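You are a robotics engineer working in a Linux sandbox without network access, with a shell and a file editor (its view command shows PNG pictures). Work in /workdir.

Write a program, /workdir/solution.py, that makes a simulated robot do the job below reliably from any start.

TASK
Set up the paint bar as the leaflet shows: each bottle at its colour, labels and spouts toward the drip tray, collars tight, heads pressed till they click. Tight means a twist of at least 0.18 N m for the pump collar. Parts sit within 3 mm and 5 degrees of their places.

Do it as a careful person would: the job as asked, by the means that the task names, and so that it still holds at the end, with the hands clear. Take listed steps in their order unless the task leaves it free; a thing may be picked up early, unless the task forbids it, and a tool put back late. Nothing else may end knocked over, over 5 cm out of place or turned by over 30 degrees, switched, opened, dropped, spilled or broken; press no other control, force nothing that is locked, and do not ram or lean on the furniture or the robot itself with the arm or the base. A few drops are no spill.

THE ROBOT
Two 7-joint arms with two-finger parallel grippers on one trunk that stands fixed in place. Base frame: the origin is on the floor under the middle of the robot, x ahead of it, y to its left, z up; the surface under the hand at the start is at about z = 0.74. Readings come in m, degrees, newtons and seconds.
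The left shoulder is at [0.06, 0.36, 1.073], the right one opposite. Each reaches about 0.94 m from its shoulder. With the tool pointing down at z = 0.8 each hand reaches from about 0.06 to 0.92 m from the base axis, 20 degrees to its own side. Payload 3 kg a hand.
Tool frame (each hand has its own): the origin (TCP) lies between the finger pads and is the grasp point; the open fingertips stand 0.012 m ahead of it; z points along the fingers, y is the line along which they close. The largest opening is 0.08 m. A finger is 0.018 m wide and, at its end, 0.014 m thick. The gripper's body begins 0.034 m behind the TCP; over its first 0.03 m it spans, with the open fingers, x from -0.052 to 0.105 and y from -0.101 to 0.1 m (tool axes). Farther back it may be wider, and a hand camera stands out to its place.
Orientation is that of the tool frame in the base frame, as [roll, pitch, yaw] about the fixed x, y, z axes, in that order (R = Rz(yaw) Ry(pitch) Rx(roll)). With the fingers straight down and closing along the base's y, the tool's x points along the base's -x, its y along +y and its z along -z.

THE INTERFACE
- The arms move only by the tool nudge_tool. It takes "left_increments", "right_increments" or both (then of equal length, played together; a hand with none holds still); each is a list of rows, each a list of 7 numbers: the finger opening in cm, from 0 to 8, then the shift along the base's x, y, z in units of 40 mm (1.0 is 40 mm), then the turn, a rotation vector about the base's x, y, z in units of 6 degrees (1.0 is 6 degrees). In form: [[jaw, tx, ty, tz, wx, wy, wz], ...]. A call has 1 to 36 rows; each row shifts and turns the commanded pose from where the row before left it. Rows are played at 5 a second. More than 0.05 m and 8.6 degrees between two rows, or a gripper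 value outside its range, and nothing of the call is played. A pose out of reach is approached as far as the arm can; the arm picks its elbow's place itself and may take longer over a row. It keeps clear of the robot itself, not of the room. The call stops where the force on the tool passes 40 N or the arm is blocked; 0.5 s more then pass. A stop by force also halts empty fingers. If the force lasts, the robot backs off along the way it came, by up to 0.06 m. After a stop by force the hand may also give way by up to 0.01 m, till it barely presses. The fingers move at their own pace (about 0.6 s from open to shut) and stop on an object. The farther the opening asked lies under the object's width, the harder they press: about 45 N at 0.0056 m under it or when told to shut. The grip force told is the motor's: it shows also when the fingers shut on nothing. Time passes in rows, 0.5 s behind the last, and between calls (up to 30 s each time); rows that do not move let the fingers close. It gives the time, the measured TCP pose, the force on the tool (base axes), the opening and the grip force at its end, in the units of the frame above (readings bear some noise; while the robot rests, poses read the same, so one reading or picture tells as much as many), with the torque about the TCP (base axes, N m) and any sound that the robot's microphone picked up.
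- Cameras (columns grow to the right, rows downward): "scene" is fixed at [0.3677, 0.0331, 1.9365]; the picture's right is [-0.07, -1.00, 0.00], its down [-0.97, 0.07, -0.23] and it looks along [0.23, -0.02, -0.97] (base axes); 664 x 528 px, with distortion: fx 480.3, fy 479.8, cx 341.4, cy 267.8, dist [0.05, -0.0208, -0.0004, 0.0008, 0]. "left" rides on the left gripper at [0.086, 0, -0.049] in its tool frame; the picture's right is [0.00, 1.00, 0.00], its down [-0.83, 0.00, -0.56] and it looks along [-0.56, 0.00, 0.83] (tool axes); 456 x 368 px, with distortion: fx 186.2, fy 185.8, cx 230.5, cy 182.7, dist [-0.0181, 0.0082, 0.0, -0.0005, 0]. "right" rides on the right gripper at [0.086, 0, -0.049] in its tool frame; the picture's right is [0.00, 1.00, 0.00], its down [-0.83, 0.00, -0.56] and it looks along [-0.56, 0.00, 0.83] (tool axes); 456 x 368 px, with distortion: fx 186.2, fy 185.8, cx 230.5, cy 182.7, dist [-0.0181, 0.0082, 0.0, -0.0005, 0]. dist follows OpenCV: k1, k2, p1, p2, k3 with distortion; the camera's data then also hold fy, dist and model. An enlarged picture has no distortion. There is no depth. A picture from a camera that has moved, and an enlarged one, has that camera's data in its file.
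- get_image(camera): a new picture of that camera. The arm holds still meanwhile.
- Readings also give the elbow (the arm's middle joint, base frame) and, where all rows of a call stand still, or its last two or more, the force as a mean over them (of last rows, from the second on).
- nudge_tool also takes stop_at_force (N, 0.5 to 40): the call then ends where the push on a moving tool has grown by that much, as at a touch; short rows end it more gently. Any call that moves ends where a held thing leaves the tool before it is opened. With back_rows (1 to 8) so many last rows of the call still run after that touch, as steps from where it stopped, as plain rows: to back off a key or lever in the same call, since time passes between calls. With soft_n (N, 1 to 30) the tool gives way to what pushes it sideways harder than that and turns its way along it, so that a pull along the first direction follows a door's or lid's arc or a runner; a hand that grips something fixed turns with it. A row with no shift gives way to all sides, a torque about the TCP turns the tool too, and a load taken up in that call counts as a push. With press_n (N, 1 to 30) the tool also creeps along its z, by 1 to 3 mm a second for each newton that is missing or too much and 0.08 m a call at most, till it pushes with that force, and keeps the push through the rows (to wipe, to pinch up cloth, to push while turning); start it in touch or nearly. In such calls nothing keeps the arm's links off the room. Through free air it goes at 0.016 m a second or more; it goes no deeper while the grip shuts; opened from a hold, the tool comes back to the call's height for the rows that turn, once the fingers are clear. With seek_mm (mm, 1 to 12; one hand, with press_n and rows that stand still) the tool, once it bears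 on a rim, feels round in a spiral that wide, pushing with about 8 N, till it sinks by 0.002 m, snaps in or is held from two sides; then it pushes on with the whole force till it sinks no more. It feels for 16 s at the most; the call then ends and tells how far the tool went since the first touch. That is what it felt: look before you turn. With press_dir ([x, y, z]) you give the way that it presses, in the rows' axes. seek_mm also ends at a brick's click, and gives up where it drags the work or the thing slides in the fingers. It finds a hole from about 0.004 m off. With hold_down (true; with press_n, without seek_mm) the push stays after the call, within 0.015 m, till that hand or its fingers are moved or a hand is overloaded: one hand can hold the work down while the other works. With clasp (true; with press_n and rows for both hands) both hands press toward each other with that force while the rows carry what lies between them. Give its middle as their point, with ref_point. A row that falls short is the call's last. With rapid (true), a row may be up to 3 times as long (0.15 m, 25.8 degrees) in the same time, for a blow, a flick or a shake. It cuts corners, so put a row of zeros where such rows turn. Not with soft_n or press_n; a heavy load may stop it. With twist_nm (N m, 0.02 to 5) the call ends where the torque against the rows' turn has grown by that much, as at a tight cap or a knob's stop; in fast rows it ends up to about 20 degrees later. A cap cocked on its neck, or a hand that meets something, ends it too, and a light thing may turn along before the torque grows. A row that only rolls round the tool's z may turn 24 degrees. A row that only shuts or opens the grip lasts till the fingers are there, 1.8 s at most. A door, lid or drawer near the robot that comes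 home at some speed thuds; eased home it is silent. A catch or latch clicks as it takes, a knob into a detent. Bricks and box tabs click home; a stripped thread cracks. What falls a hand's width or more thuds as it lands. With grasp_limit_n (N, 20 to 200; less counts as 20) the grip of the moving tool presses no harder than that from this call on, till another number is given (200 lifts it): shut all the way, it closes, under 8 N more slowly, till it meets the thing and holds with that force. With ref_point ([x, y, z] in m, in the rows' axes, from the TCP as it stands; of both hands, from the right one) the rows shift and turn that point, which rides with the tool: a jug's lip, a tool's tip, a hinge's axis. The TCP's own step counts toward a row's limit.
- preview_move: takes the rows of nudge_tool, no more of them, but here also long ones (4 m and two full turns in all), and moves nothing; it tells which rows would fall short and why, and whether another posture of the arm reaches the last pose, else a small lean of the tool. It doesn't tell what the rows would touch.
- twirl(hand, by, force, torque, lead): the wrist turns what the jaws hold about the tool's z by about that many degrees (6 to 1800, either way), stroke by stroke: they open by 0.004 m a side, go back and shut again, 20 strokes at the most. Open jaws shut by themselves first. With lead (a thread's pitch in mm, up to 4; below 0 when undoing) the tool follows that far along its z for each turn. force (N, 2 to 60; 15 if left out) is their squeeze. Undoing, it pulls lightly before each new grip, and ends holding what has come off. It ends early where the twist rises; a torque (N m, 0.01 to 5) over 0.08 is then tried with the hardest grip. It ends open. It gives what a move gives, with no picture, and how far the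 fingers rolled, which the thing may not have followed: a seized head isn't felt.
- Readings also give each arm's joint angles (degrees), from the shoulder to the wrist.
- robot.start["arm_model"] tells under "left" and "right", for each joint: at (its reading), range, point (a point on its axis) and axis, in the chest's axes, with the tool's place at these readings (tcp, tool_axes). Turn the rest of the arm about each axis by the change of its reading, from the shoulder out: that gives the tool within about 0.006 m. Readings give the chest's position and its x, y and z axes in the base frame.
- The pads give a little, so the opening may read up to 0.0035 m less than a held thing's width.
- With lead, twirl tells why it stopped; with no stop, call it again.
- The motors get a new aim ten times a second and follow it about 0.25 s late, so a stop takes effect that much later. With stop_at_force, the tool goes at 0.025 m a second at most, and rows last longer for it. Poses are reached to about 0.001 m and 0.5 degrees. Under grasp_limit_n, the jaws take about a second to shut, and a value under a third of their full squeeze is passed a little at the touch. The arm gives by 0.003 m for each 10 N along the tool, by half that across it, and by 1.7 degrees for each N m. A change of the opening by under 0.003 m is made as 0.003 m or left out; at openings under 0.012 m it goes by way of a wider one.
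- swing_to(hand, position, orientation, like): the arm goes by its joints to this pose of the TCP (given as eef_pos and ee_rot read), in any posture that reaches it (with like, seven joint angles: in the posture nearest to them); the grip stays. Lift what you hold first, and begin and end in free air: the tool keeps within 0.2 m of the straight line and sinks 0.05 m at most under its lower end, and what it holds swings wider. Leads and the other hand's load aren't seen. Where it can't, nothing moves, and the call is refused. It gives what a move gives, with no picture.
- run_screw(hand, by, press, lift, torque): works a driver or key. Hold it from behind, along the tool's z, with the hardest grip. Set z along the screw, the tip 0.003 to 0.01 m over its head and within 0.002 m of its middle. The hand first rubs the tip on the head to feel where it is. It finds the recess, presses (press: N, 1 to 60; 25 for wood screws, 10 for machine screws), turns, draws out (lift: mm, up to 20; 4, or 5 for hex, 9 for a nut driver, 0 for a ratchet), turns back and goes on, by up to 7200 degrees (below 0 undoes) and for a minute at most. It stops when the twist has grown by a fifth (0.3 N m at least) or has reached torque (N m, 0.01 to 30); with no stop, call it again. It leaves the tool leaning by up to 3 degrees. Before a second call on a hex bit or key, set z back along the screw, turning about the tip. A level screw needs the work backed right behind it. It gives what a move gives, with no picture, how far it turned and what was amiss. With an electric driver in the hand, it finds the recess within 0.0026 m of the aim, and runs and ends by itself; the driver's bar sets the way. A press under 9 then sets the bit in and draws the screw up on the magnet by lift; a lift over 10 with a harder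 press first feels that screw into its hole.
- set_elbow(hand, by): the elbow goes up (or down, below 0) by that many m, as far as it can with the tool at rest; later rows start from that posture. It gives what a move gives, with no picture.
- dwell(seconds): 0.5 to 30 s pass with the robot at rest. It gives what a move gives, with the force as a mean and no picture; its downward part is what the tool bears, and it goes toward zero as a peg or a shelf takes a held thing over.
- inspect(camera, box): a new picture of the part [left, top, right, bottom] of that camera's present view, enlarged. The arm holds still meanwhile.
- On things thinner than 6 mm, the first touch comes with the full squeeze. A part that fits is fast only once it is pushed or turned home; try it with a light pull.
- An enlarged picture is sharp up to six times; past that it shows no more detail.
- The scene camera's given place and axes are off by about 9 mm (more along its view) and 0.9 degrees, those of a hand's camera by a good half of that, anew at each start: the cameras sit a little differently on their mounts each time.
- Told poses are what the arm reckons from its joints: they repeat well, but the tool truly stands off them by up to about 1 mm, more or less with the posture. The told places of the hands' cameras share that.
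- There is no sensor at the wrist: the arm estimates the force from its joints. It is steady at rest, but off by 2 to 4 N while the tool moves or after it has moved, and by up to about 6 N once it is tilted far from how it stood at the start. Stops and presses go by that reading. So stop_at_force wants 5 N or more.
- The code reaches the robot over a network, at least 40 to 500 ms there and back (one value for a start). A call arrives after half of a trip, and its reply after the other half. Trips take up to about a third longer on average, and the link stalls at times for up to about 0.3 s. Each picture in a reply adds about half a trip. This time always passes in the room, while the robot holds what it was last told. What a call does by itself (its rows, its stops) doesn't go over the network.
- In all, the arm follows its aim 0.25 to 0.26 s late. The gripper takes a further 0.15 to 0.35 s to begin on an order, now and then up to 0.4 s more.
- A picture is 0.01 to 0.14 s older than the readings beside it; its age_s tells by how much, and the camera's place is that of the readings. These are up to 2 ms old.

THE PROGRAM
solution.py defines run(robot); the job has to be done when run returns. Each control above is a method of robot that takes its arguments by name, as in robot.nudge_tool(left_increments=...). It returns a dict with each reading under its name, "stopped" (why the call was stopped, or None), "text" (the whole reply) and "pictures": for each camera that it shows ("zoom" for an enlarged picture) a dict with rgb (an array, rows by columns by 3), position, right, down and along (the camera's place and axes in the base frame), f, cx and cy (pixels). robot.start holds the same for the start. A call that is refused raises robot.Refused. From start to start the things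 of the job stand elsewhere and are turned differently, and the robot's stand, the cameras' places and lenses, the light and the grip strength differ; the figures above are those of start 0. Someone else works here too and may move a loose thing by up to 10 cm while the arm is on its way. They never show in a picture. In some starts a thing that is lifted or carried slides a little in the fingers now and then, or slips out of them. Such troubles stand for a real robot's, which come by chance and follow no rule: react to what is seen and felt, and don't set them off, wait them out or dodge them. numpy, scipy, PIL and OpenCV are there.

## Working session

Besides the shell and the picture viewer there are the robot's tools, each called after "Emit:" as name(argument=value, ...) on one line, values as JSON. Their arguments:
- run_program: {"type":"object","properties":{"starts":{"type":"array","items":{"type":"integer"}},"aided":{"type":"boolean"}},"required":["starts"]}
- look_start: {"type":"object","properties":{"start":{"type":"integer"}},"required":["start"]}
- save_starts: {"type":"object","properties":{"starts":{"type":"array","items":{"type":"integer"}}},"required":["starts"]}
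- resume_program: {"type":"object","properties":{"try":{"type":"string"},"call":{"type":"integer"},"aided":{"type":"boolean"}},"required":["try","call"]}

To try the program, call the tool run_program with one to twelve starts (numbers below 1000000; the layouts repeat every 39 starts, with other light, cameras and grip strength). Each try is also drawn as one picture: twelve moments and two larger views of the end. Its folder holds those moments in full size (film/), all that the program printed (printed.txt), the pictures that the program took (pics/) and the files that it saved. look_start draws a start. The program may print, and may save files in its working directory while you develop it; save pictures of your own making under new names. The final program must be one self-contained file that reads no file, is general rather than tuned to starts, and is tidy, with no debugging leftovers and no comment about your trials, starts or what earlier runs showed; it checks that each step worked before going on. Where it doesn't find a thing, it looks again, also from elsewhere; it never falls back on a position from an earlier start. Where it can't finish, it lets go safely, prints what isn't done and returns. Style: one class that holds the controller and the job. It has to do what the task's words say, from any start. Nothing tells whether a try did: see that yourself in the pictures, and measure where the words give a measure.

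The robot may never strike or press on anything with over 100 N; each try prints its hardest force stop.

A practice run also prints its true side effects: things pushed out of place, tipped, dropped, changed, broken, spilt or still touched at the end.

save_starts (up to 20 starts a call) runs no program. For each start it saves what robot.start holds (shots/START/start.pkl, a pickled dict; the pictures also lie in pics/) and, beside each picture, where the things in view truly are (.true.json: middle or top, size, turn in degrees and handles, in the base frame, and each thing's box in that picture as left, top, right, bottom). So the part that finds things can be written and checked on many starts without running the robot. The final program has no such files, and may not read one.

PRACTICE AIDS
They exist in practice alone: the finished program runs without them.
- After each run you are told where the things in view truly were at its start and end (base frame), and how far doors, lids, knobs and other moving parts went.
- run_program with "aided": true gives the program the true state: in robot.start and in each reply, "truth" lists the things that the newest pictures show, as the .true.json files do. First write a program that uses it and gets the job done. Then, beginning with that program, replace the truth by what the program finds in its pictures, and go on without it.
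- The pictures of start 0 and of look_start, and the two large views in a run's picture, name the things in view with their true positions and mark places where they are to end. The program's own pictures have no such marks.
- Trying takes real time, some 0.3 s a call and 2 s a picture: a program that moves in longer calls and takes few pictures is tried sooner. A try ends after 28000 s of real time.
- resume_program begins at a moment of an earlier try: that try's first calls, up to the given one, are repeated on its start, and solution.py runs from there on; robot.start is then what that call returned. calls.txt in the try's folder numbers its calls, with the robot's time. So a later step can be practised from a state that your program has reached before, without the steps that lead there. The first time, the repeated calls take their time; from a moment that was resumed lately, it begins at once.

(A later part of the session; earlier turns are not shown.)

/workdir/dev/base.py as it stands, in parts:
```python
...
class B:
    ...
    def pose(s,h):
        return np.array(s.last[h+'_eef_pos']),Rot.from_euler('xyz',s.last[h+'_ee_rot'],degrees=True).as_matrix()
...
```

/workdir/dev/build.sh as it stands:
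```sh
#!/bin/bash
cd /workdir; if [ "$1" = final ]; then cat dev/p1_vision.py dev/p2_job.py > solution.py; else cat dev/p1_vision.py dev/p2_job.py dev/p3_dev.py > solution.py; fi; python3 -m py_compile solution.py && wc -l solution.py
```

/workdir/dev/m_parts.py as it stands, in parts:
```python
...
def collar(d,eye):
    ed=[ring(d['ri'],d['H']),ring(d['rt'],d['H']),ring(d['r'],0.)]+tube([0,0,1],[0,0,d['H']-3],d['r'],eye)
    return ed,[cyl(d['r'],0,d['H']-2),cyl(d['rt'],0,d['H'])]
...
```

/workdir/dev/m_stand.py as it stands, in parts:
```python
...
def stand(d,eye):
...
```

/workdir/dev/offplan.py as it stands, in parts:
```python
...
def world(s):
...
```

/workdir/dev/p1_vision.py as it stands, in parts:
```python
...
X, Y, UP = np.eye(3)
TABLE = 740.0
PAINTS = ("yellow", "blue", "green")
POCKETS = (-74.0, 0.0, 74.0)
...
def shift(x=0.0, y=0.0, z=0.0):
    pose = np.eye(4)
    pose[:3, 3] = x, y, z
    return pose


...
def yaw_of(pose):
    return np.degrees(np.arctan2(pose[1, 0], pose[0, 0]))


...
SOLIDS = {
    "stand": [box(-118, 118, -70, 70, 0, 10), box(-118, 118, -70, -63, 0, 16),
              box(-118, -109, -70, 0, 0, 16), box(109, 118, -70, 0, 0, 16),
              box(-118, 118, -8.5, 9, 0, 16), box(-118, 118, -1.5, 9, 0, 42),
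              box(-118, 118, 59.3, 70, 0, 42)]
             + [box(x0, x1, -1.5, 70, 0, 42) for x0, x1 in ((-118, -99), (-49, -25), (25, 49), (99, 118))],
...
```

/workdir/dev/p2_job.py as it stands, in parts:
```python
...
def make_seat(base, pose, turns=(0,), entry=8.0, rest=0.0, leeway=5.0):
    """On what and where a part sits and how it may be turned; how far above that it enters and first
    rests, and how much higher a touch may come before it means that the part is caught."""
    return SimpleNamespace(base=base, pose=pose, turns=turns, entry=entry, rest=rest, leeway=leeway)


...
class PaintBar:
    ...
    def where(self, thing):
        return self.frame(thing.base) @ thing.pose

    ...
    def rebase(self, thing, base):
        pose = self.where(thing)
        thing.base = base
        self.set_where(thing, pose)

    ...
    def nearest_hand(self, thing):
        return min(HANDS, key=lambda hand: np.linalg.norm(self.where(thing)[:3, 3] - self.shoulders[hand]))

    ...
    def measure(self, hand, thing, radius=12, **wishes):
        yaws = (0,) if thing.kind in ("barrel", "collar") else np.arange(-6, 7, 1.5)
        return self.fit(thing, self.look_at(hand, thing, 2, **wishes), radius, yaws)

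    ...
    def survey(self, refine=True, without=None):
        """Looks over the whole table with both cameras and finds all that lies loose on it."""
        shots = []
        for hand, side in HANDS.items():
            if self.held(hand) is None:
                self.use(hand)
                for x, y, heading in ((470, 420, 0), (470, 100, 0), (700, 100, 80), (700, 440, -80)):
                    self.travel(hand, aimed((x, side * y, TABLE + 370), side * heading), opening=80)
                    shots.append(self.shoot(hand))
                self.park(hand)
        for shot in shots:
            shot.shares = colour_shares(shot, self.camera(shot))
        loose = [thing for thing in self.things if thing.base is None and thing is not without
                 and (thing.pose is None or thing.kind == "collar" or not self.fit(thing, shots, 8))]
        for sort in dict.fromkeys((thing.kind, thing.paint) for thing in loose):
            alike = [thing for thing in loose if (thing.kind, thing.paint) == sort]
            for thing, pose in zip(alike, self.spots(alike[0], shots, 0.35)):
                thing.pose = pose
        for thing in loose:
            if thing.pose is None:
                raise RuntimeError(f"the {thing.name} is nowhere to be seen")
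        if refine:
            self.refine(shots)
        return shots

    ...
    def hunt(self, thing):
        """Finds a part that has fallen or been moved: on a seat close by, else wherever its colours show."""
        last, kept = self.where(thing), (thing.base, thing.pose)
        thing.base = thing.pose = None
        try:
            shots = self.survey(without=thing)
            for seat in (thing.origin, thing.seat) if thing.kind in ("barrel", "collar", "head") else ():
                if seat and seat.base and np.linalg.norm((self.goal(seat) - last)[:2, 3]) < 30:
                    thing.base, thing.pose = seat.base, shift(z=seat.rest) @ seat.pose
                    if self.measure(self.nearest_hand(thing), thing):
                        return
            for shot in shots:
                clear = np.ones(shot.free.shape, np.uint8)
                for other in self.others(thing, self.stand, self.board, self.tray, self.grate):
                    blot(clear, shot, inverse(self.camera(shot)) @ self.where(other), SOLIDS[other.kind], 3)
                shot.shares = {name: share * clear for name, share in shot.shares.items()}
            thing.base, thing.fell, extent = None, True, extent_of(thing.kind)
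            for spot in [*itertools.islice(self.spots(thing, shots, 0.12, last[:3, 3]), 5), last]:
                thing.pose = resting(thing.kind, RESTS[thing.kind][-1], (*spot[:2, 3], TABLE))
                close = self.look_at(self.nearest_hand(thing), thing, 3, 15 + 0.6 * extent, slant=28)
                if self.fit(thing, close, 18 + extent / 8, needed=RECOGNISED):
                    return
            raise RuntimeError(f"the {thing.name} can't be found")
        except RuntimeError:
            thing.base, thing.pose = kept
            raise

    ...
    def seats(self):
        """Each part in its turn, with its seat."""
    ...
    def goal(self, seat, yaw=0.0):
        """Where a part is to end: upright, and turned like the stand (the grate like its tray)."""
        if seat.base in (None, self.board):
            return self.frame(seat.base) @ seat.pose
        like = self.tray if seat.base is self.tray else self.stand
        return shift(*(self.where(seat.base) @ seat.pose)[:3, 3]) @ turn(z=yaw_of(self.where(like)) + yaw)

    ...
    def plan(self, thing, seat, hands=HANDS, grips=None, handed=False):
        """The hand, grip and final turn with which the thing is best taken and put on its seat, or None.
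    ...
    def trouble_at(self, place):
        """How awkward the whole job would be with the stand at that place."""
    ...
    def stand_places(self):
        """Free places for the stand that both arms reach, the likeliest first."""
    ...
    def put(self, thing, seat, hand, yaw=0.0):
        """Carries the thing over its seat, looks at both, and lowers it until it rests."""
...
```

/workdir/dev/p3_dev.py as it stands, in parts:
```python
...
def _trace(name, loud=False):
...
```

```bash
cd /workdir && sed -n 760,1130p dev/p2_job.py
```

```text
        thing.width, thing.as_taken = self.width(hand), thing.pose

    def take(self, thing, plan):
        target = self.where(thing) @ plan.grip.pose
        up = unit(UP - target[:3, 1] * target[2, 1])
        clear = carry(self.where(thing), surface(thing.kind))[:, 2].max() - target[2, 3] + 18
        self.travel(plan.hand, shift(*((clear + 25) * up)) @ target, opening=plan.grip.opening)
        if not self.still_there(plan.hand, thing):
            raise RuntimeError(f"the {thing.name} has moved")
        base, pose = thing.base, thing.pose
        self.close_on(thing, plan, clear * up)
        thing.origin = make_seat(base, pose, entry=self.lift_for(thing) - 20)

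    def meet(self, thing, first, second):
        """Brings the hand that holds the thing and the hand that is to take it face to face."""
        giving, taking = first.grip.pose[:3, 2], second.grip.pose[:3, 2]
        facing = np.eye(4)
        facing[:3, :3] = Rotation.align_vectors([-HANDS[first.hand] * Y, -UP],
                                                [giving - taking, giving + taking - 0.05 * first.grip.pose[:3, 0]],
                                                [100, 1])[0].as_matrix()
        for pitch in (-20, 15, -50, 45):
            pose = shift(520, 0, TABLE + 370) @ turn(y=pitch) @ facing
            goals = {first.hand: pose @ first.grip.pose, second.hand: pose @ second.grip.pose @ shift(z=-70)}
            try:
                for hand, goal in goals.items():
                    self.swing(hand, shift(y=130 * HANDS[hand]) @ goal)
            except self.robot.Refused:
                continue
            for hand, goal in goals.items():
                self.move(hand, goal, 25)
            return
        raise RuntimeError("the hands can't meet")

    def pass_over(self, thing, first, second):
        """Passes a pinched thing to the other hand, which takes it in its usual grip."""
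        taker = second.hand
        for hand in HANDS:
            self.park(hand)
        self.set_jaws(taker, second.grip.opening)
        try:
            self.meet(thing, first, second)
            shots = []
            for stage in APPROACH[:2]:
                self.move(taker, self.where(thing) @ second.grip.pose @ stage, 15)
                shots.append(self.shoot(taker, [thing], 16))
            if not self.fit(thing, shots, 8):
                raise RuntimeError(f"the {thing.name} can't be made out in the other hand")
            tool = self.where(thing) @ second.grip.pose
            self.move(taker, tool @ shift(z=-45), 10)
            self.close_on(thing, second, -30 * tool[:3, 2])
            thing.origin = None
        finally:
            for hand in sorted(HANDS, key=lambda hand: self.held(hand) is not None):
                if self.held(hand) is None:
                    self.set_jaws(hand, min(80, self.width(hand) + 16))
                    self.move(hand, self.tool(hand) @ shift(z=-70), 10)
                self.move(hand, shift(y=90 * HANDS[hand]) @ self.tool(hand), 25)
                self.swing(hand, PARKING[hand])

    def check_hold(self, hand, thing, shot):
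        """Measures how the thing lies between the fingers, in which it may have slid down or turned."""
        views, pose, tool = self.views(thing, [shot]), self.where(thing), self.tool(hand)
        level, windows = shift(*tool[:3, 3]) @ turn(z=heading_of(tool)), (8, 6, 4, 3, 2, 2)
        best = fit_edges(thing.kind, pose, views, (0.7, 0.5, 0.5, 1, 1, 0.7), windows, frame=tool)
        for drop, pitch in itertools.product(range(0, 13, 3), (0, -6, 6) if best.share < 0.6 else (0,)):
            guess = shift(z=-drop) @ level @ turn(y=pitch) @ inverse(level) @ pose
            found = fit_edges(thing.kind, guess, views, (0.7, 0.5, 2, 1, 3, 0.7), windows, frame=level)
            found.share -= 0.04 + (drop + abs(pitch)) / 60
            best = max(best, found, key=lambda found: found.share)
        if best.share < 0.35:
            raise RuntimeError(f"the {thing.name} has shifted in the fingers")
        self.set_where(thing, best.pose)

    def put(self, thing, seat, hand, yaw=0.0):
        """Carries the thing over its seat, looks at both, and lowers it until it rests."""
        def tool_for(height):
            return shift(z=height) @ self.goal(seat, yaw) @ inverse(thing.pose)

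        for attempt in range(4):
            if attempt and seat.base:
                self.locate(hand, self.root(seat.base))
                self.locate(hand, seat.base)
            self.travel(hand, tool_for(seat.entry + 20))
            self.check_hold(hand, thing, self.shoot(hand, [thing], 12))
            if seat.base and not self.still_there(hand, self.root(seat.base)):
                continue
            if seat.base and seat.base.base:
                self.still_there(hand, seat.base)
            self.settle(hand, tool_for(seat.entry + 4))
            if thing.kind == "head" and seat.base:
                arrived = self.slip_on(hand, tool_for(seat.entry), 20 if seat is thing.seat else 8)
            else:
                arrived = self.sink(hand, thing, seat, tool_for(seat.rest))
            if arrived:
                return self.rebase(thing, seat.base)
            self.move(hand, tool_for(seat.entry + 20), 8)
        raise RuntimeError(f"the {thing.name} doesn't go into its place")

    def sink(self, hand, thing, seat, goal):
        """Lowers the thing until it touches; the tray is rubbed off the rim of its recess.  True if it is in."""
        slid = max(0, (self.tool(hand) @ thing.as_taken - self.where(thing))[2, 3])
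        bottom = shift(z=-5 - slid) @ goal
        touched = self.lower(hand, shift(z=3) @ goal) or self.lower(hand, bottom, 1.5)
        if touched and seat is self.tray.seat:
            here, axes = shift(z=-3) @ self.tool(hand), self.where(thing)[:3, :2]
            rubs = [(0, 0), (3, 0), (-3, 0), (0, 0), (0, 2), (0, -2), (0, 0)]
            self.drive(hand, [shift(*(axes @ rub)) @ here for rub in rubs for _ in range(2)] + [shift(z=3) @ here])
        return touched and self.tool(hand)[2, 3] - goal[2, 3] < seat.leeway

    def slip_on(self, hand, entry, force):
        """Tries spots round the stem until the head sinks onto it, and presses it on.  True if it is on."""
        for offset in PECKS:
            self.settle(hand, shift(*offset) @ shift(z=4) @ entry)
            self.lower(hand, shift(*offset) @ shift(z=-6) @ entry, 1.5)
            if not self.press(hand, 8):
                return False
            if self.tool(hand)[2, 3] < entry[2, 3] - 3.2:
                return self.press(hand, force)
            self.move(hand, shift(z=9) @ self.tool(hand), 5)
        return False

    def press(self, hand, force):
        """Presses straight down until it clicks or pushes with that force.  False if it meets nothing."""
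        floor = self.tool(hand)[2, 3] - 18
        for _ in range(24):
            if self.clicked or self.reading[hand + "_wrist_force"][2] > force:
                return True
            if self.tool(hand)[2, 3] < floor:
                break
            if not self.drive(hand, [shift(z=-2) @ self.tool(hand)]):
                return True
        return False

    def release(self, hand, opening):
        self.set_jaws(hand, opening)
        self.rise(hand, 50)

    def bring(self, thing, seat, hand):
        """Takes the thing, with the help of the other hand if it lies badly, and leaves it on its seat."""
        plan = first = self.plan(thing, seat, [hand])
        if plan is None and thing.fell:
            first, plan = self.plan_pass(thing, seat)
        if plan is None:
            raise RuntimeError(f"there is no way to take the {thing.name} to its place")
        if first.hand != hand:
            self.locate(first.hand, thing)
        self.use(first.hand)
        self.take(thing, first)
        self.rise(first.hand, self.lift_for(thing), 6)
        if first is not plan:
            self.pass_over(thing, first, plan)
            self.locate(plan.hand, seat.base)
        self.clicked = False
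        self.put(thing, seat, plan.hand, plan.yaw)
        thing.fast, thing.twists = thing.kind == "head" and self.clicked, []
        self.release(plan.hand, plan.grip.opening)
        return plan.hand

    def turn_head(self, hand, head):
        """Turns a head that is on its stem until its spout points at the tray."""
        plan = self.plan(head, head.seat, [hand])
        if plan is None:
            raise RuntimeError("there is no way to turn the head")
        self.take(head, plan)
        angle = wrap(yaw_of(self.goal(head.seat)) - yaw_of(self.where(head)))
        turns = [nudged(self.where(head), (0, 0, 0, 0, 0, step)) for step in np.linspace(0, angle, 2 + int(abs(angle) / 4))]
        head.origin = None
        self.drive(hand, [pose @ inverse(head.pose) for pose in turns])
        self.rebase(head, head.seat.base)
        self.release(hand, plan.grip.opening)

    def upright_hand(self, hand, point):
        """This hand if it can stand straight above the point, else the other."""
        def reaches(hand):
            return np.isfinite(self.strain(hand, aimed(point, self.posture(hand, aimed(point, 0))[1])))

        return hand if reaches(hand) else max(HANDS, key=reaches)

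    def press_home(self, hand, head):
        """Presses on the head's cap with the shut fingers until it clicks."""
        point = self.where(head)[:3, 3] + 50 * UP
        hand = self.upright_hand(hand, point)
        start = aimed(point, self.posture(hand, aimed(point, 0))[1])
        self.use(hand)
        self.travel(hand, shift(z=8) @ start, opening=0)
        self.settle(hand, start)
        self.clicked = False
        self.lower(hand, shift(z=-22) @ start, 2)
        self.press(hand, 36)
        head.fast = self.clicked
        self.rise(hand, 60)

    def tighten(self, hand, collar):
        """Screws the collar down stroke by stroke, until the twist has risen and stays up.

        The squeeze is limited, so that the fingers slip on a tight collar and spare its thread.
        """
        centre, twists = self.where(collar.base)[:3, 3] + 11 * UP, collar.twists
        middle = self.posture(hand, aimed(centre, 0))[1]
        for _ in range(6):
            to_go = PITCH * max(0, THREAD - 24 * len(twists)) / 360
            start = aimed(centre + to_go * UP, middle + 144)
            self.travel(hand, shift(z=30) @ start, opening=48)
            self.settle(hand, shift(z=20) @ start)
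            self.move(hand, start, 5)
            self.settle(hand, start)
            self.set_jaws(hand, 0, squeeze=35)
            if abs(self.width(hand) - 34) > 3:
                raise RuntimeError("the collar isn't between the fingers")
            for angle in range(24, 289, 24):
                if not self.move(hand, shift(z=-min(to_go, PITCH * angle / 360)) @ start @ turn(z=angle), 5):
                    raise RuntimeError("the hand was stopped while turning the collar")
                twists.append(self.reading[hand + "_ft_torque"][2])
                collar.fast = 24 * len(twists) > THREAD + 60 and np.mean(twists[-4:]) - np.median(twists[:30]) > TIGHT
                if collar.fast:
                    self.drive(hand, [self.tool(hand) @ turn(z=-3)])
                    return self.release(hand, 48)
            self.set_jaws(hand, 48)
        raise RuntimeError("the collar doesn't get tight")

    def sits(self, thing):
        """Whether the thing was last seen where it is to end."""
        miss = difference(self.where(thing), self.goal(thing.seat))
        return (np.linalg.norm(miss[:2]) < 2.5 and abs(miss[2]) < 2 and tilt_of(self.where(thing)) < 3
                and (thing.seat.turns == ALL_ROUND or min(self.turned(thing, yaw) for yaw in thing.seat.turns) < 3.5))

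    def check_seat(self, hand, thing):
        pose, front = self.where(thing), yaw_of(self.where(self.stand)) + 90
        self.set_where(thing, shift(*(self.goal(thing.seat) - pose)[:3, 3]) @ pose)
        seen = self.measure(hand, thing, 4, **({"liked": front, "slant": 35} if thing.kind == "bottle" else {"slant": 26}))
        if seen and thing.kind == "bottle":
            self.find_label(hand, thing)
        if not (seen and self.sits(thing)):
            raise RuntimeError(f"the {thing.name} doesn't sit right")

    def install(self, thing):
        """Brings the thing from wherever it is to its seat, makes it fast and checks it."""
        seat = thing.seat
        if thing.lost:
            self.hunt(thing)
        plan = self.plan(thing, seat)
        hand = plan.hand if plan else self.nearest_hand(thing)
        self.locate(hand, seat.base)
        thing.lost = not (self.measure(hand, thing) or self.measure(hand, thing, 16, slant=32))
        if thing.lost:
            raise RuntimeError(f"the {thing.name} isn't where it was")
        if thing.kind == "bottle":
            self.find_label(hand, thing)
        fastened, miss = thing.kind in ("collar", "head"), difference(self.where(thing), self.goal(seat))
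        if self.sits(thing) and (thing.fast or not fastened):
            return self.rebase(thing, seat.base)
        if not (fastened and np.linalg.norm(miss[:2]) < 6 and -4 < miss[2] < seat.rest + 4):
            hand = self.bring(thing, seat, hand)
        elif thing.kind == "head" and self.turned(thing, 0) > 2.5:
            self.turn_head(hand, thing)
        if thing.kind == "collar":
            self.tighten(hand, thing)
        elif thing.kind == "head" and not thing.fast:
            self.press_home(hand, thing)
        self.check_seat(hand, thing)

    def set_down(self, hand, thing):
        """Puts a held thing back where it came from, or else lowers it onto a free spot of the table."""
        try:
            if thing.origin:
                return self.put(thing, thing.origin, hand)
        except RuntimeError as trouble:
            print(trouble)
        if self.held(hand):
            obstacles = self.obstacles()[:, :2]
            place = max(itertools.product(range(380, 621, 30), range(0, 401 * HANDS[hand], 40 * HANDS[hand])),
                        key=lambda place: np.linalg.norm(obstacles - place, axis=1).min())
            tool = self.tool(hand)
            goal = shift(*(place - tool[:2, 3]), TABLE - self.underside(hand, tool)) @ tool
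            self.travel(hand, shift(z=25) @ goal)
            self.lower(hand, shift(z=-4) @ goal)
            self.rebase(thing, None)
            thing.lost = thing.fell = True

    def let_go(self):
        """Leaves both hands empty and clear."""
        for hand in HANDS:
            thing = self.held(hand)
            if thing:
                self.set_down(hand, thing)
            if thing or self.underside(hand, self.tool(hand)) < self.safe_height() - 10:
                self.release(hand, min(80, max(self.openings[hand], self.width(hand) + 14)))

    def persist(self, step, *arguments):
        """Does a step; after a mishap it lets go and begins the step again.  False if it never works."""
        for _ in range(7):
            try:
                self.let_go()
                step(*arguments)
                return True
            except (RuntimeError, self.robot.Refused) as trouble:
                print(trouble)
        return False

    # ------------------------------------------------------------------------ the job

    def shift_stand(self, place, lift, grips=None):
        plan = self.plan(self.stand, make_seat(None, place), grips=grips)
        if plan is None:
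            raise RuntimeError("the stand is out of reach")
        hand = plan.hand
        self.locate(hand, self.stand)
        self.take(self.stand, plan)
        goal = place @ inverse(self.stand.pose)
        if lift:
            self.rise(hand, lift, 3)
            self.travel(hand, shift(z=lift) @ goal, height=TABLE + lift)
            self.lower(hand, shift(z=-1) @ goal, 2, 14)
        else:
            self.move(hand, goal, 8)
        self.rebase(self.stand, None)
        self.release(hand, plan.grip.opening)

    def drag_stand(self):
        """Pulls a stand that can't be taken by its middle toward the robot, as far as the way is free."""
        start = self.where(self.stand)
        steps = sorted(itertools.product(range(-180, 0, 20), range(-100, 101, 20)),
                       key=lambda step: np.linalg.norm(start[:2, 3] + step - (560, 0)))
        for x, y in steps:
            if min(self.stand_gaps([shift(x * part, y * part) @ start for part in np.linspace(0.2, 1, 5)])) > 12:
                return self.shift_stand(shift(x, y) @ start, 0, make_grips("stand", DRAG_GRIPS))
        raise RuntimeError("the stand can't be brought nearer")

    def set_up(self):
        """Finds everything, and brings the stand to where both arms can work on it."""
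        shots = self.survey(refine=False)
        for hand in HANDS:
            close = self.calibrate(hand)
        self.read_strips(close)
        self.refine(shots)
        for thing, seat in self.seats():
            thing.seat = seat
        options = [(self.trouble_at(place) + effort + 6, place) for effort, place in self.stand_places()]
        place = min(options + [(self.trouble_at(self.stand.pose), None)], key=lambda option: option[0])[1]
        if place is not None:
            if self.plan(self.stand, make_seat(None, place)) is None:
                self.drag_stand()
            self.shift_stand(place, 12)
            for hand in HANDS:
                self.calibrate(hand)

    def withdraw(self):
        for hand in HANDS:
            self.park(hand)

    def run(self):
        parts = [self.tray, self.grate] + self.bottles + self.barrels + self.collars + self.heads
        if self.persist(self.set_up):
            for thing in parts + self.heads[:2]:
                thing.done = self.persist(self.install, thing)
                if not thing.done:
                    break
        self.persist(self.withdraw)
        undone = [thing.name for thing in parts if not thing.done]
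        print("Not in place: " + ", ".join(undone) if undone else "The paint bar is set up.")


def run(robot):
    PaintBar(robot).run()
```

```bash
cd /workdir && cat dev/p3_dev.py && cat dev/offplan.py && cat dev/sum.py
```

```text
# ======== development only ========
import time as _time, pickle as _pickle, traceback as _tb, os as _os
np.set_printoptions(suppress=True, precision=1, linewidth=220)
_OUT = open('out.txt', 'w'); _S = SimpleNamespace(all=[], states={}, truth=[], n=0, t=0, depth=0, calls=0, job=None, fits=[], shots={})
def _log(*a): print(f'{_S.calls:3d} {_S.t:5.0f} ' + ' ' * _S.depth, *a, file=_OUT, flush=True)
_OFF = dict(stand=(0,0,21),tray=(0,0,8),grate=(0,0,12.5),bottle=(0,0,56),barrel=(0,0,-22.5),collar=(0,0,8.5),head=(0,-25,14),board=(0,0,48),leaflet=(0,0,133))
def _vs(kind, pose):
    c = carry(pose, _OFF[kind]); ts = [t for t in _S.truth if (kind in t['name'] if kind != 'stand' else t['name'].endswith('stand'))]
    if not ts: return ''
    t = min(ts, key=lambda t: np.linalg.norm(np.array(t['centre']) * 1000 - c))
    sym = dict(tray=180, grate=180, bottle=90).get(kind, 360)
    y = '' if kind in ('barrel', 'collar') else f" dyaw {(yaw_of(pose) - t['yaw'] + sym / 2) % sym - sym / 2:.1f}"
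    return f"err {c - np.array(t['centre']) * 1000}{y} tilt {tilt_of(pose):.1f}/{t['tilt']}"
class _Robot:
    def __init__(s, r): s.r = r; s.start = r.start; s.Refused = r.Refused
    def __getattr__(s, name):
        def call(**k):
            _S.calls += 1; r = getattr(s.r, name)(**k); _S.t = r.get('t', _S.t)
            for t in r.get('truth') or []:
                _S.truth = [o for o in _S.truth if not (o['name'] == t['name'] and (not o['name'].startswith('pump') or np.linalg.norm(np.subtract(o['centre'], t['centre'])) < .02))] + [t]
            _S.all.append(dict(call=_S.calls, name=name, args=k, truth=r.get('truth'), **{kk: v for kk, v in r.items() if kk not in ('pictures', 'truth', 'args', 'name')}))
            heard = [x for x in r['text'].split('\n') if x.startswith('heard')]
            if name == 'nudge_tool':
                h = 'left' if 'left_increments' in k else 'right'
                if r['stopped'] or heard or 'twist_nm' in k or 'stop_at_force' in k or _S.loud:
                    _log('  .', h, len(k[h + '_increments']), np.array(r[h + '_eef_pos']) * 1000, 'F', r[h + '_wrist_force'], 'T', r[h + '_ft_torque'], 'w', r[h + '_width'], (r['stopped'] or '')[:90], heard or '')
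            elif name in ('swing_to',) or heard: _log('  .', name, heard)
            if name in ('set_elbow', 'swing_to') and abs(r[k['hand'] + '_joint angles'][2]) > 45: _log('  . joints', r[k['hand'] + '_joint angles'])
            if 'out of reach' in r['text'] and name == 'nudge_tool': _log('  . SHORT', [x for x in r['text'].split('\n') if 'out of reach' in x][0][:200])
            return r
        return call
_S.loud = _S.quiet = False
_fit_edges = fit_edges
def fit_edges(kind, pose, views, *a, **k):
    res = _fit_edges(kind, pose, views, *a, **k); p, m, q = res.pose, res.mount, res.share
    if _S.quiet: return res
    _S.n += 1
    _log(f'  fit#{_S.n} {kind} n{len(views)} q {q:.2f}/{res.weakest:.2f} at {p[:3, 3]} {yaw_of(p):.1f} step {difference(p, pose)}', _vs(kind, p), *([f'mount {difference(m, np.eye(4)).round(2).tolist()}'] if np.abs(m - np.eye(4)).max() > .01 else []))
    ims = []
    _S.fits.append(dict(n=_S.n, kind=kind, prior=pose, result=p, q=q, args=(a, k), truth=[t for t in _S.truth if kind in t['name']], views=[(shot.call, cam, [(pp, next(n for n in SOLIDS if SOLIDS[n] is ss)) for pp, ss in bl]) for shot, cam, bl in views]))
    for shot, cam, bl in views[-3:]:
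        im = np.clip(shot.image, 0, 255).astype(np.uint8)[..., ::-1].copy(); im[shot.free < .5] //= 2
        e = edge_samples(kind, p, shot, cam @ m, bl)
        if len(e.pixels):
            g, ok = nearest_edges(shot, e, 2)
            for u, kk in zip(e.pixels, ok & (abs(g) < np.maximum(1.2, .4 * e.scale))): cv2.circle(im, tuple((u * 8).round().astype(int).tolist()), 8, (0, 255, 0) if kk else (0, 0, 255), -1, cv2.LINE_AA, 3)
        ims.append(cv2.resize(im, (456, 368)))
    cv2.imwrite(f'fit{_S.n:03d}.jpg', np.hstack(ims), [1, 88])
    return res
def _short(v):
    if isinstance(v, SimpleNamespace):
        if hasattr(v, 'grip'): return f'plan({v.hand} cost {v.cost:.1f} at {v.grip.pose[:3, 3]} head {heading_of(v.grip.pose):.0f} lean {180 - tilt_of(v.grip.pose):.0f} yaw {v.yaw})'
        return getattr(v, 'name', '') + str(getattr(v, 'number', ''))
    if isinstance(v, np.ndarray) and v.shape == (4, 4): return f'{v[:3, 3]}/{yaw_of(v):.0f}'
    if isinstance(v, list): return f'[{len(v)}]'
    return f'{v:.1f}' if isinstance(v, float) else str(v)
def _trace(name, loud=False):
    f = getattr(PaintBar, name)
    def g(self, *a, **k):
        _log(name, *map(_short, a)); _S.depth += 1; was = _S.loud; _S.loud = loud or was
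        try: r = f(self, *a, **k)
        except RuntimeError as e:
            if not hasattr(e, 'told'): _log('!!', e); e.told = 1
            raise
        finally: _S.depth -= 1; _S.loud = was
        if r is not None and not isinstance(r, list): _log(' ->', _short(r))
        return r
    setattr(PaintBar, name, g)
for _n in 'survey calibrate install let_goX take put check_seat find_label shift_stand recover set_aside stand_up drag_stand'.split():
    if hasattr(PaintBar, _n): _trace(_n)
_trace('press', True); _trace('tighten')
_tight = PaintBar.tighten
def _tight2(self, hand, c):
    try: _tight(self, hand, c)
    finally: _log('  twists', ' '.join(f'{100 * t:.0f}' for t in c.twists))
PaintBar.tighten = _tight2
_hold = PaintBar.check_hold
def _hold2(self, hand, thing, shot):
    before = self.where(thing); _S.quiet = 1
    try: _hold(self, hand, thing, shot)
    finally: _S.quiet = 0; fit_edges(thing.kind, self.where(thing), self.views(thing, [shot]), [.01] * 6, (2,)); _log('  hold moved', difference(self.where(thing), before))
PaintBar.check_hold = _hold2
_shoot = PaintBar.shoot
def _shoot2(self, *a, **k):
    s = _shoot(self, *a, **k); s.call = _S.calls
    _S.shots[s.call] = dict(hand=s.hand, tool=s.tool, f=s.f, centre=s.centre, camera=self.camera(s), width=self.width(s.hand), truth=list(_S.truth), jpg=cv2.imencode('.jpg', np.clip(s.image + .5, 0, 255).astype(np.uint8), [1, 97, cv2.IMWRITE_JPEG_SAMPLING_FACTOR, cv2.IMWRITE_JPEG_SAMPLING_FACTOR_444])[1], free=cv2.imencode('.png', (s.free * 255).astype(np.uint8))[1])
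    return s
PaintBar.shoot = _shoot2
_persist = PaintBar.persist
def _persist2(self, step, *a):
    shots = [t.shots for t in self.things]
    for t in self.things: t.shots = []
    _S.states[_S.calls] = _pickle.dumps({k: v for k, v in vars(self).items() if k not in ('robot', 'reading', 'lenses')})
    for t, sh in zip(self.things, shots): t.shots = sh
    return _persist(self, step, *a)
PaintBar.persist = _persist2
_STATE = None
def _job(robot):
    if 'arm_model' not in robot.start or not all(h in (robot.start.get('pictures') or {}) for h in HANDS):
        st = dict(robot.start); st['pictures'] = {}
        for h in HANDS: r = robot.get_image(camera=h); st['pictures'][h] = r['pictures'][h]
        st.setdefault('chest position', [0, 0, 1.073]); st.setdefault('arm_model', {h: {'point': [[.06, .36 * HANDS[h], 0]]} for h in HANDS})
        rb = _Robot(robot); rb.start = st
    else: rb = _Robot(robot)
    job = PaintBar(rb)
    if _STATE: vars(job).update(_pickle.loads(_STATE))
    return job
def _main(job): job.run()
def run(robot):
    t0 = _time.time(); job = _job(robot)
    try: _main(job)
    except Exception: _log(_tb.format_exc()); raise
    finally: _pickle.dump((_S.fits, _S.shots), open('fits.pkl', 'wb')); _pickle.dump((_S.all, _S.states), open('all.pkl', 'wb')); _log('end; real', round(_time.time() - t0), 'cpu', round(_time.process_time()))
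exec(open('/workdir/dev/rl.py').read()); import json, glob, time
exec(open('/workdir/dev/truth.py').read().split('def surveys')[0].replace('OFF','TOFF'))
def world(s):
    st=pickle.load(open(f'/workdir/shots/{s}/start.pkl','rb'))
    T=merge([json.load(open(f'/workdir/shots/{k}/pics/000_{c}.true.json'))['things'] for k in (s,s+39) for c in('scene','left','right')])
    job=PaintBar(SimpleNamespace(start=st)); cols=list(job.collars)
    for t in T:
        k=kind_of(t['name'])
        if k in('barrel','head'): continue
        th=job.bottles[PAINTS.index(k)] if k in PAINTS else (cols.pop() if cols else None) if k=='collar' else getattr(job,k)
        if th: th.pose=tpose(t)
    job.pockets=dict(zip(PAINTS,POCKETS)); return job
def draw(job,extra=()):
    im=np.full((480,700,3),255,np.uint8)
    def px(p): return (int(350-p[1]/2),int(590-p[0]/2))
    for t in job.others():
        for p in carry(job.where(t),surface(t.kind)): cv2.circle(im,px(p),1,(0,0,200) if t.kind=='stand' else (90,90,90),-1)
    for P in extra:
        for p in carry(P,surface('stand')): cv2.circle(im,px(p),1,(0,180,0),-1)
    return im
import sys,re,glob
for d in sorted(glob.glob(f'/workdir/runs/{sys.argv[1]}_start*'), key=lambda d:int(d.split('start')[1])):
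    L=open(d+'/out.txt').read().split('\n'); print('==',d.split('/')[-1], L[-2].strip()); cur=''
    for l in L:
        if re.search(r'install |shift_stand',l): cur=' '.join(l.split()[2:5])
        m=re.search(r'hold moved \[(.*)\]',l)
        big=m and max(abs(float(v)) for v in m.group(1).split())>1.5
        if '!!' in l or 'SHORT' in l or 'joints' in l or 'Traceback' in l or big or ('heard' in l and 'snap' not in l) or ('survey' in l and not l.startswith('  0')): print(f'  [{cur}]',' '.join(l.split())[:150])
```

```bash
cd /workdir && python3 - <<'EOF'
import re
p='dev/p2_job.py'; s=open(p).read()
old=s[s.index('        last, kept = self.where(thing), (thing.base, thing.pose)\n'):s.index('            for shot in shots:\n                clear = np.ones')]
new='''        last, kept = self.where(thing), (thing.base, thing.pose)
        places = [kept] if thing.base else []
        for seat in (thing.origin, thing.seat) if thing.kind in ("barrel", "collar", "head") else ():
            if seat and seat.base and seat.base is not thing.base and np.linalg.norm((self.goal(seat) - last)[:2, 3]) < 30:
                places.append((seat.base, shift(z=seat.rest) @ seat.pose))
        thing.base = thing.pose = None
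        try:
            shots = self.survey(without=thing)
            for thing.base, thing.pose in places:
                if self.measure(self.nearest_hand(thing), thing):
                    return
'''
s=s.replace(old,new)
s=s.replace('''        self.clicked = False
        self.put(thing, seat, plan.hand, plan.yaw)
''','''        self.put(thing, seat, plan.hand, plan.yaw)
''')
s=s.replace('''        for attempt in range(4):
            if attempt and seat.base:''','''        self.clicked = False
        for attempt in range(4):
            if attempt and seat.base:''')
s=s.replace('''        centre, twists = self.where(collar.base)[:3, 3] + 11 * UP, collar.twists''','''        self.rebase(collar, collar.seat.base)
        centre, twists = self.where(collar.base)[:3, 3] + 11 * UP, collar.twists''')
open(p,'w').write(s)
p='dev/p3_dev.py'; s=open(p).read()
s=s.replace("'survey calibrate install let_goX take put check_seat find_label shift_stand recover set_aside stand_up drag_stand'","'survey calibrate install hunt take put check_seat find_label shift_stand drag_stand plan_pass pass_over meet press_home turn_head set_down slip_on'")
s=s.replace("next(n for n in SOLIDS if SOLIDS[n] is ss)","next((n for n in SOLIDS if SOLIDS[n] is ss), ss)")
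s=s.replace("    if isinstance(v, list): return f'[{len(v)}]'","    if isinstance(v, list): return f'[{len(v)}]'\n    if isinstance(v, tuple): return ' | '.join(map(_short, v))")
s=s.replace("_trace('press', True); _trace('tighten')","_trace('press', True); _trace('tighten')")
open(p,'w').write(s)
EOF
dev/build.sh; cat dev/rl.py; cat dev/e2.py
```

```text
1739 solution.py
import pickle, sys, numpy as np, cv2
from types import SimpleNamespace
exec(open('/workdir/dev/p1_vision.py').read()); exec(open('/workdir/dev/p2_job.py').read())
np.set_printoptions(suppress=True, precision=1, linewidth=200)
OFF = dict(stand=(0,0,21),tray=(0,0,8),grate=(0,0,12.5),bottle=(0,0,56),barrel=(0,0,-22.5),collar=(0,0,8.5),head=(0,-25,14),board=(0,0,48),leaflet=(0,0,133))
def load(run):
    fits, shots = pickle.load(open(f'/workdir/runs/{run}/fits.pkl', 'rb'))
    cache = {}
    def shot(c):
        if c not in cache:
            d = shots[c]; cache[c] = SimpleNamespace(**{**d, 'image': cv2.imdecode(d['jpg'], 1).astype(np.float32), 'free': cv2.imdecode(d['free'], 0).astype(np.float32) / 255}, call=c)
        return cache[c]
    for f in fits: f['V'] = lambda f=f: [(shot(c), cam, [(p, SOLIDS[n]) for p, n in bl]) for c, cam, bl in f['views']]
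    return {f['n']: f for f in fits}, shot, shots
def err(f, pose):
    c = carry(pose, OFF[f['kind']]); ts = [t for t in f['truth'] if f['kind'] != 'stand' or t['name'].endswith('stand')]
    if not ts: return np.full(3, np.nan)
    t = min(ts, key=lambda t: np.linalg.norm(np.array(t['centre']) * 1000 - c)); return c - np.array(t['centre']) * 1000
def overlay(kind, p, view, k=1):
    shot, cam, bl = view
    im = np.clip(shot.image, 0, 255).astype(np.uint8)[..., ::-1].copy(); im[shot.free < .5] //= 2
    im = cv2.resize(im, None, fx=k, fy=k, interpolation=cv2.INTER_CUBIC)
    e = edge_samples(kind, p, shot, cam, bl)
    if len(e.pixels):
        g, ok = nearest_edges(shot, e, 2)
        for u, kk in zip(e.pixels, ok & (abs(g) < np.maximum(1.2, .4 * e.scale))): cv2.circle(im, tuple((((u + .5) * k - .5) * 8).round().astype(int).tolist()), 8, (0, 255, 0) if kk else (0, 0, 255), -1, cv2.LINE_AA, 3)
    return im
def sheet(ims, cols, path='/tmp/m.png'):
    ims = list(ims) + [np.zeros_like(ims[0])] * (-len(ims) % cols)
    cv2.imwrite(path, np.vstack([np.hstack(ims[i:i + cols]) for i in range(0, len(ims), cols)]))
def groups(kind, pose, views, w=6):
    """median residual (mm) per run of samples with the same z and radius"""
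    out = {}
    for shot, cam, bl in views:
        e = edge_samples(kind, pose, shot, cam, bl)
        if not len(e.pixels): continue
        pts, _ = outline(kind, carry(inverse(pose), cam[:3, 3])); px = project(shot, carry(inverse(cam) @ pose, pts))
        g, ok = nearest_edges(shot, e, w); centre = px.mean(0)
        for u, n, gg, o, sc in zip(e.pixels, e.normals, g, ok, e.scale):
            p = pts[np.abs(px - u).sum(1).argmin()]
            if o: out.setdefault(round(p[2]), []).append(gg / sc * np.sign(n @ (u - centre)))
    return out
def surveys(pattern):
    """groups of consecutive whole pictures"""
    import glob
    for d in sorted(glob.glob(f'/workdir/runs/{pattern}')):
        run = d.split('/')[-1]; F, shot, shots = load(run); group = []
        for c in sorted(shots) + [None]:
            if c is not None and shots[c]['f'] < 200 and abs(shots[c]['tool'][2, 3] - 1110) < 12: group.append(c)
            else:
                for i in range(0, len(group) - 3, 8): yield run, [shot(k) for k in group[i:i + 8]]
                group = []
SOLIDS['spot'] = [box(-45, 45, -45, 45, 0, 30)]; SOLIDS['wide'] = [box(-90, 90, -90, 90, 0, 30)]
def _main(job):
    rng = np.random.default_rng(int(1e4 * abs(job.reading['left_eef_pos'][0])))
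    shots = job.survey(refine=False)
    for hand in HANDS: close = job.calibrate(hand)
    job.read_strips(close); job.refine(shots)
    drops = []
    for thing in job.collars + job.heads + job.barrels + [job.bottles[int(rng.integers(3))], job.grate, job.tray]:
        try:
            obst = job.obstacles(thing)[:, :2]; start = job.where(thing); side = np.sign(start[1, 3])
            cand = np.c_[rng.uniform(400, 700, 300), side * rng.uniform(-60, 380, 300)]
            gap = np.array([np.linalg.norm(obst - c, axis=1).min() for c in cand]); c = cand[np.argmax(np.minimum(gap, 110))]
            seat = make_seat(None, shift(*c, TABLE + 100) @ turn(z=yaw_of(start) + rng.uniform(-50, 50)))
            plan = job.plan(thing, seat)
            if plan is None: _log('no plan', thing.name); continue
            hand = plan.hand
            if not job.measure(hand, thing): _log('not found', thing.name); continue
            job.take(thing, plan); job.rise(hand, job.lift_for(thing), 6)
            goal = seat.pose @ inverse(thing.pose); goal = shift(z=job.safe_height() - job.underside(hand, goal)) @ goal
            back = shift(*(70 * unit((start[:3, 3] - goal[:3, 3]) * (1, 1, 0)))) @ goal
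            job.travel(hand, job.within_reach(hand, back))
            job.rebase(thing, None); thing.pose = None
            job.move(hand, goal, 20, opening=min(80, job.width(hand) + 8), rest=4)
            job.park(hand); r = job.robot.get_image(camera='scene')
            ts = [t for t in r['truth'] if thing.name in t['name'] or (thing.paint and thing.paint in t['name'])]
            ts = [t for t in ts if all(np.linalg.norm(np.subtract(t['centre'], d['truth']['centre'])) > .003 for d in drops)]
            if not ts: _log('unseen', thing.name); continue
            t = min(ts, key=lambda t: np.linalg.norm(np.array(t['centre'][:2]) * 1000 - c)); _log('DROP', thing.name, c, t)
            at = np.array(t['centre']) * 1000
            dummy = job.add('wide' if thing.kind in ('tray', 'grate') else 'spot', pose=shift(at[0], at[1], TABLE))
            h = 'left' if at[1] > 0 else 'right'
            views = job.look_at(h, dummy, 3, slant=28, margin=0 if thing.kind in ('collar', 'head') else 20)
            drops.append(dict(kind=thing.kind, truth=t, aim=c, calls=[s.call for s in views], known=[(o.kind, job.where(o)) for o in job.others(dummy) if o.kind not in ('spot', 'wide')]))
            dummy.kind = 'collar'
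        except RuntimeError as e:
            _log('!!', e); job.let_go()
    sv = []
    for hand, side in HANDS.items():
        job.use(hand)
        for x, y, heading in ((470, 420, 0), (470, 100, 0), (700, 100, 80), (700, 440, -80)):
            job.travel(hand, aimed((x, side * y, TABLE + 370), side * heading), opening=80); sv.append(job.shoot(hand).call)
    _pickle.dump((drops, sv), open('drops.pkl', 'wb'))
```

```bash
cd /workdir && cat > /tmp/t1.py <<'EOF'
exec(open('/workdir/dev/offplan.py').read())
for s in range(20):
    t0=time.time(); job=world(s)
    if any(t.pose is None for t in job.things): print(s,'missing',[t.name for t in job.things if t.pose is None]); continue
    for thing, seat in job.seats(): thing.seat=seat
    here=job.trouble_at(job.stand.pose)
    opts=[(job.trouble_at(p)+e+6,p) for e,p in job.stand_places()]
    c,p=min(opts+[(here,None)],key=lambda o:o[0])
    plan=None if p is None else job.plan(job.stand,make_seat(None,p))
    print(s,f'stand {job.stand.pose[:2,3]} {yaw_of(job.stand.pose):.0f} here {here:.0f} best {c:.0f}', None if p is None else (p[:2,3],round(yaw_of(p))), plan and (plan.hand,round(plan.cost,1)), f'{time.time()-t0:.0f}s',flush=True)
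EOF
python3 /tmp/t1.py
```

```text
0 missing ['leaflet']
1 missing ['board']
2 stand [696.  85.] 100 here 45 best 40 (array([660.,  60.]), 100) ('left', np.float64(0.0)) 4s
3 missing ['leaflet']
4 missing ['leaflet']
5 missing ['leaflet']
6 missing ['leaflet']
7 missing ['leaflet']
8 missing ['leaflet']
9 missing ['leaflet']
10 missing ['leaflet']
11 missing ['leaflet']
12 missing ['leaflet']
13 stand [729.  68.] -55 here 144 best 29 (array([460., 140.]), -55) ('left', np.float64(0.0)) 4s
14 missing ['leaflet']
15 missing ['leaflet']
16 missing ['leaflet']
17 missing ['leaflet']
18 missing ['leaflet']
19 missing ['leaflet']
```

```bash
cd /workdir && python3 - <<'EOF'
p='dev/offplan.py'; s=open(p).read()
s=s.replace("    job.pockets=dict(zip(PAINTS,POCKETS)); return job","    if job.leaflet.pose is None: job.leaflet.pose=shift(1300,0,TABLE)\n    job.pockets=dict(zip(PAINTS,POCKETS)); return job")
open(p,'w').write(s)
EOF
python3 /tmp/t1.py
```

```text
0 stand [725. -70.] 74 here 39 best 32 (array([660., -80.]), 74) ('right', np.float64(0.0)) 4s
1 missing ['board']
2 stand [696.  85.] 100 here 45 best 40 (array([660.,  60.]), 100) ('left', np.float64(0.0)) 4s
3 stand [746.  56.] 99 here 101 best 39 (array([600.,  80.]), 99) ('left', np.float64(0.1)) 4s
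4 stand [743.  47.] -85 here 152 best 31 (array([440.,  40.]), -55) ('left', np.float64(0.6)) 3s
5 stand [731.   0.] -16 here 92 best 33 (array([640.,   0.]), -91) ('left', np.float64(0.9)) 4s
6 stand [753.   8.] -180 here 164 best 38 (array([500., -20.]), -150) ('right', np.float64(0.6)) 4s
7 stand [525.  30.] 14 here 29 best 29 None None 4s
8 stand [763. -18.] 180 here 222 best 48 (array([520., 100.]), -150) ('right', np.float64(0.6)) 4s
9 stand [529.  35.] -6 here 22 best 22 None None 4s
10 stand [ 881. -118.] -171 here 557 best 34 (array([520.,  60.]), -156) None 4s
11 stand [706.  54.] -3 here 44 best 36 (array([580.,  40.]), 12) ('left', np.float64(0.1)) 4s
12 stand [591.  68.] -177 here 43 best 43 None None 4s
13 stand [729.  68.] -55 here 144 best 29 (array([460., 140.]), -55) ('left', np.float64(0.0)) 4s
14 stand [559.  30.] -66 here 19 best 19 None None 3s
15 stand [644. 132.] -64 here 83 best 32 (array([560., 120.]), -49) ('left', np.float64(0.1)) 4s
16 stand [678.  97.] -43 here 31 best 27 (array([600., 100.]), -58) ('left', np.float64(0.1)) 4s
17 stand [641. 106.] 62 here 85 best 33 (array([580., 100.]), 77) ('right', np.float64(0.1)) 4s
18 stand [864. -21.] 172 here 516 best 38 (array([440., -20.]), -143) None 4s
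19 stand [583. 163.] -82 here 28 best 28 None None 4s
```

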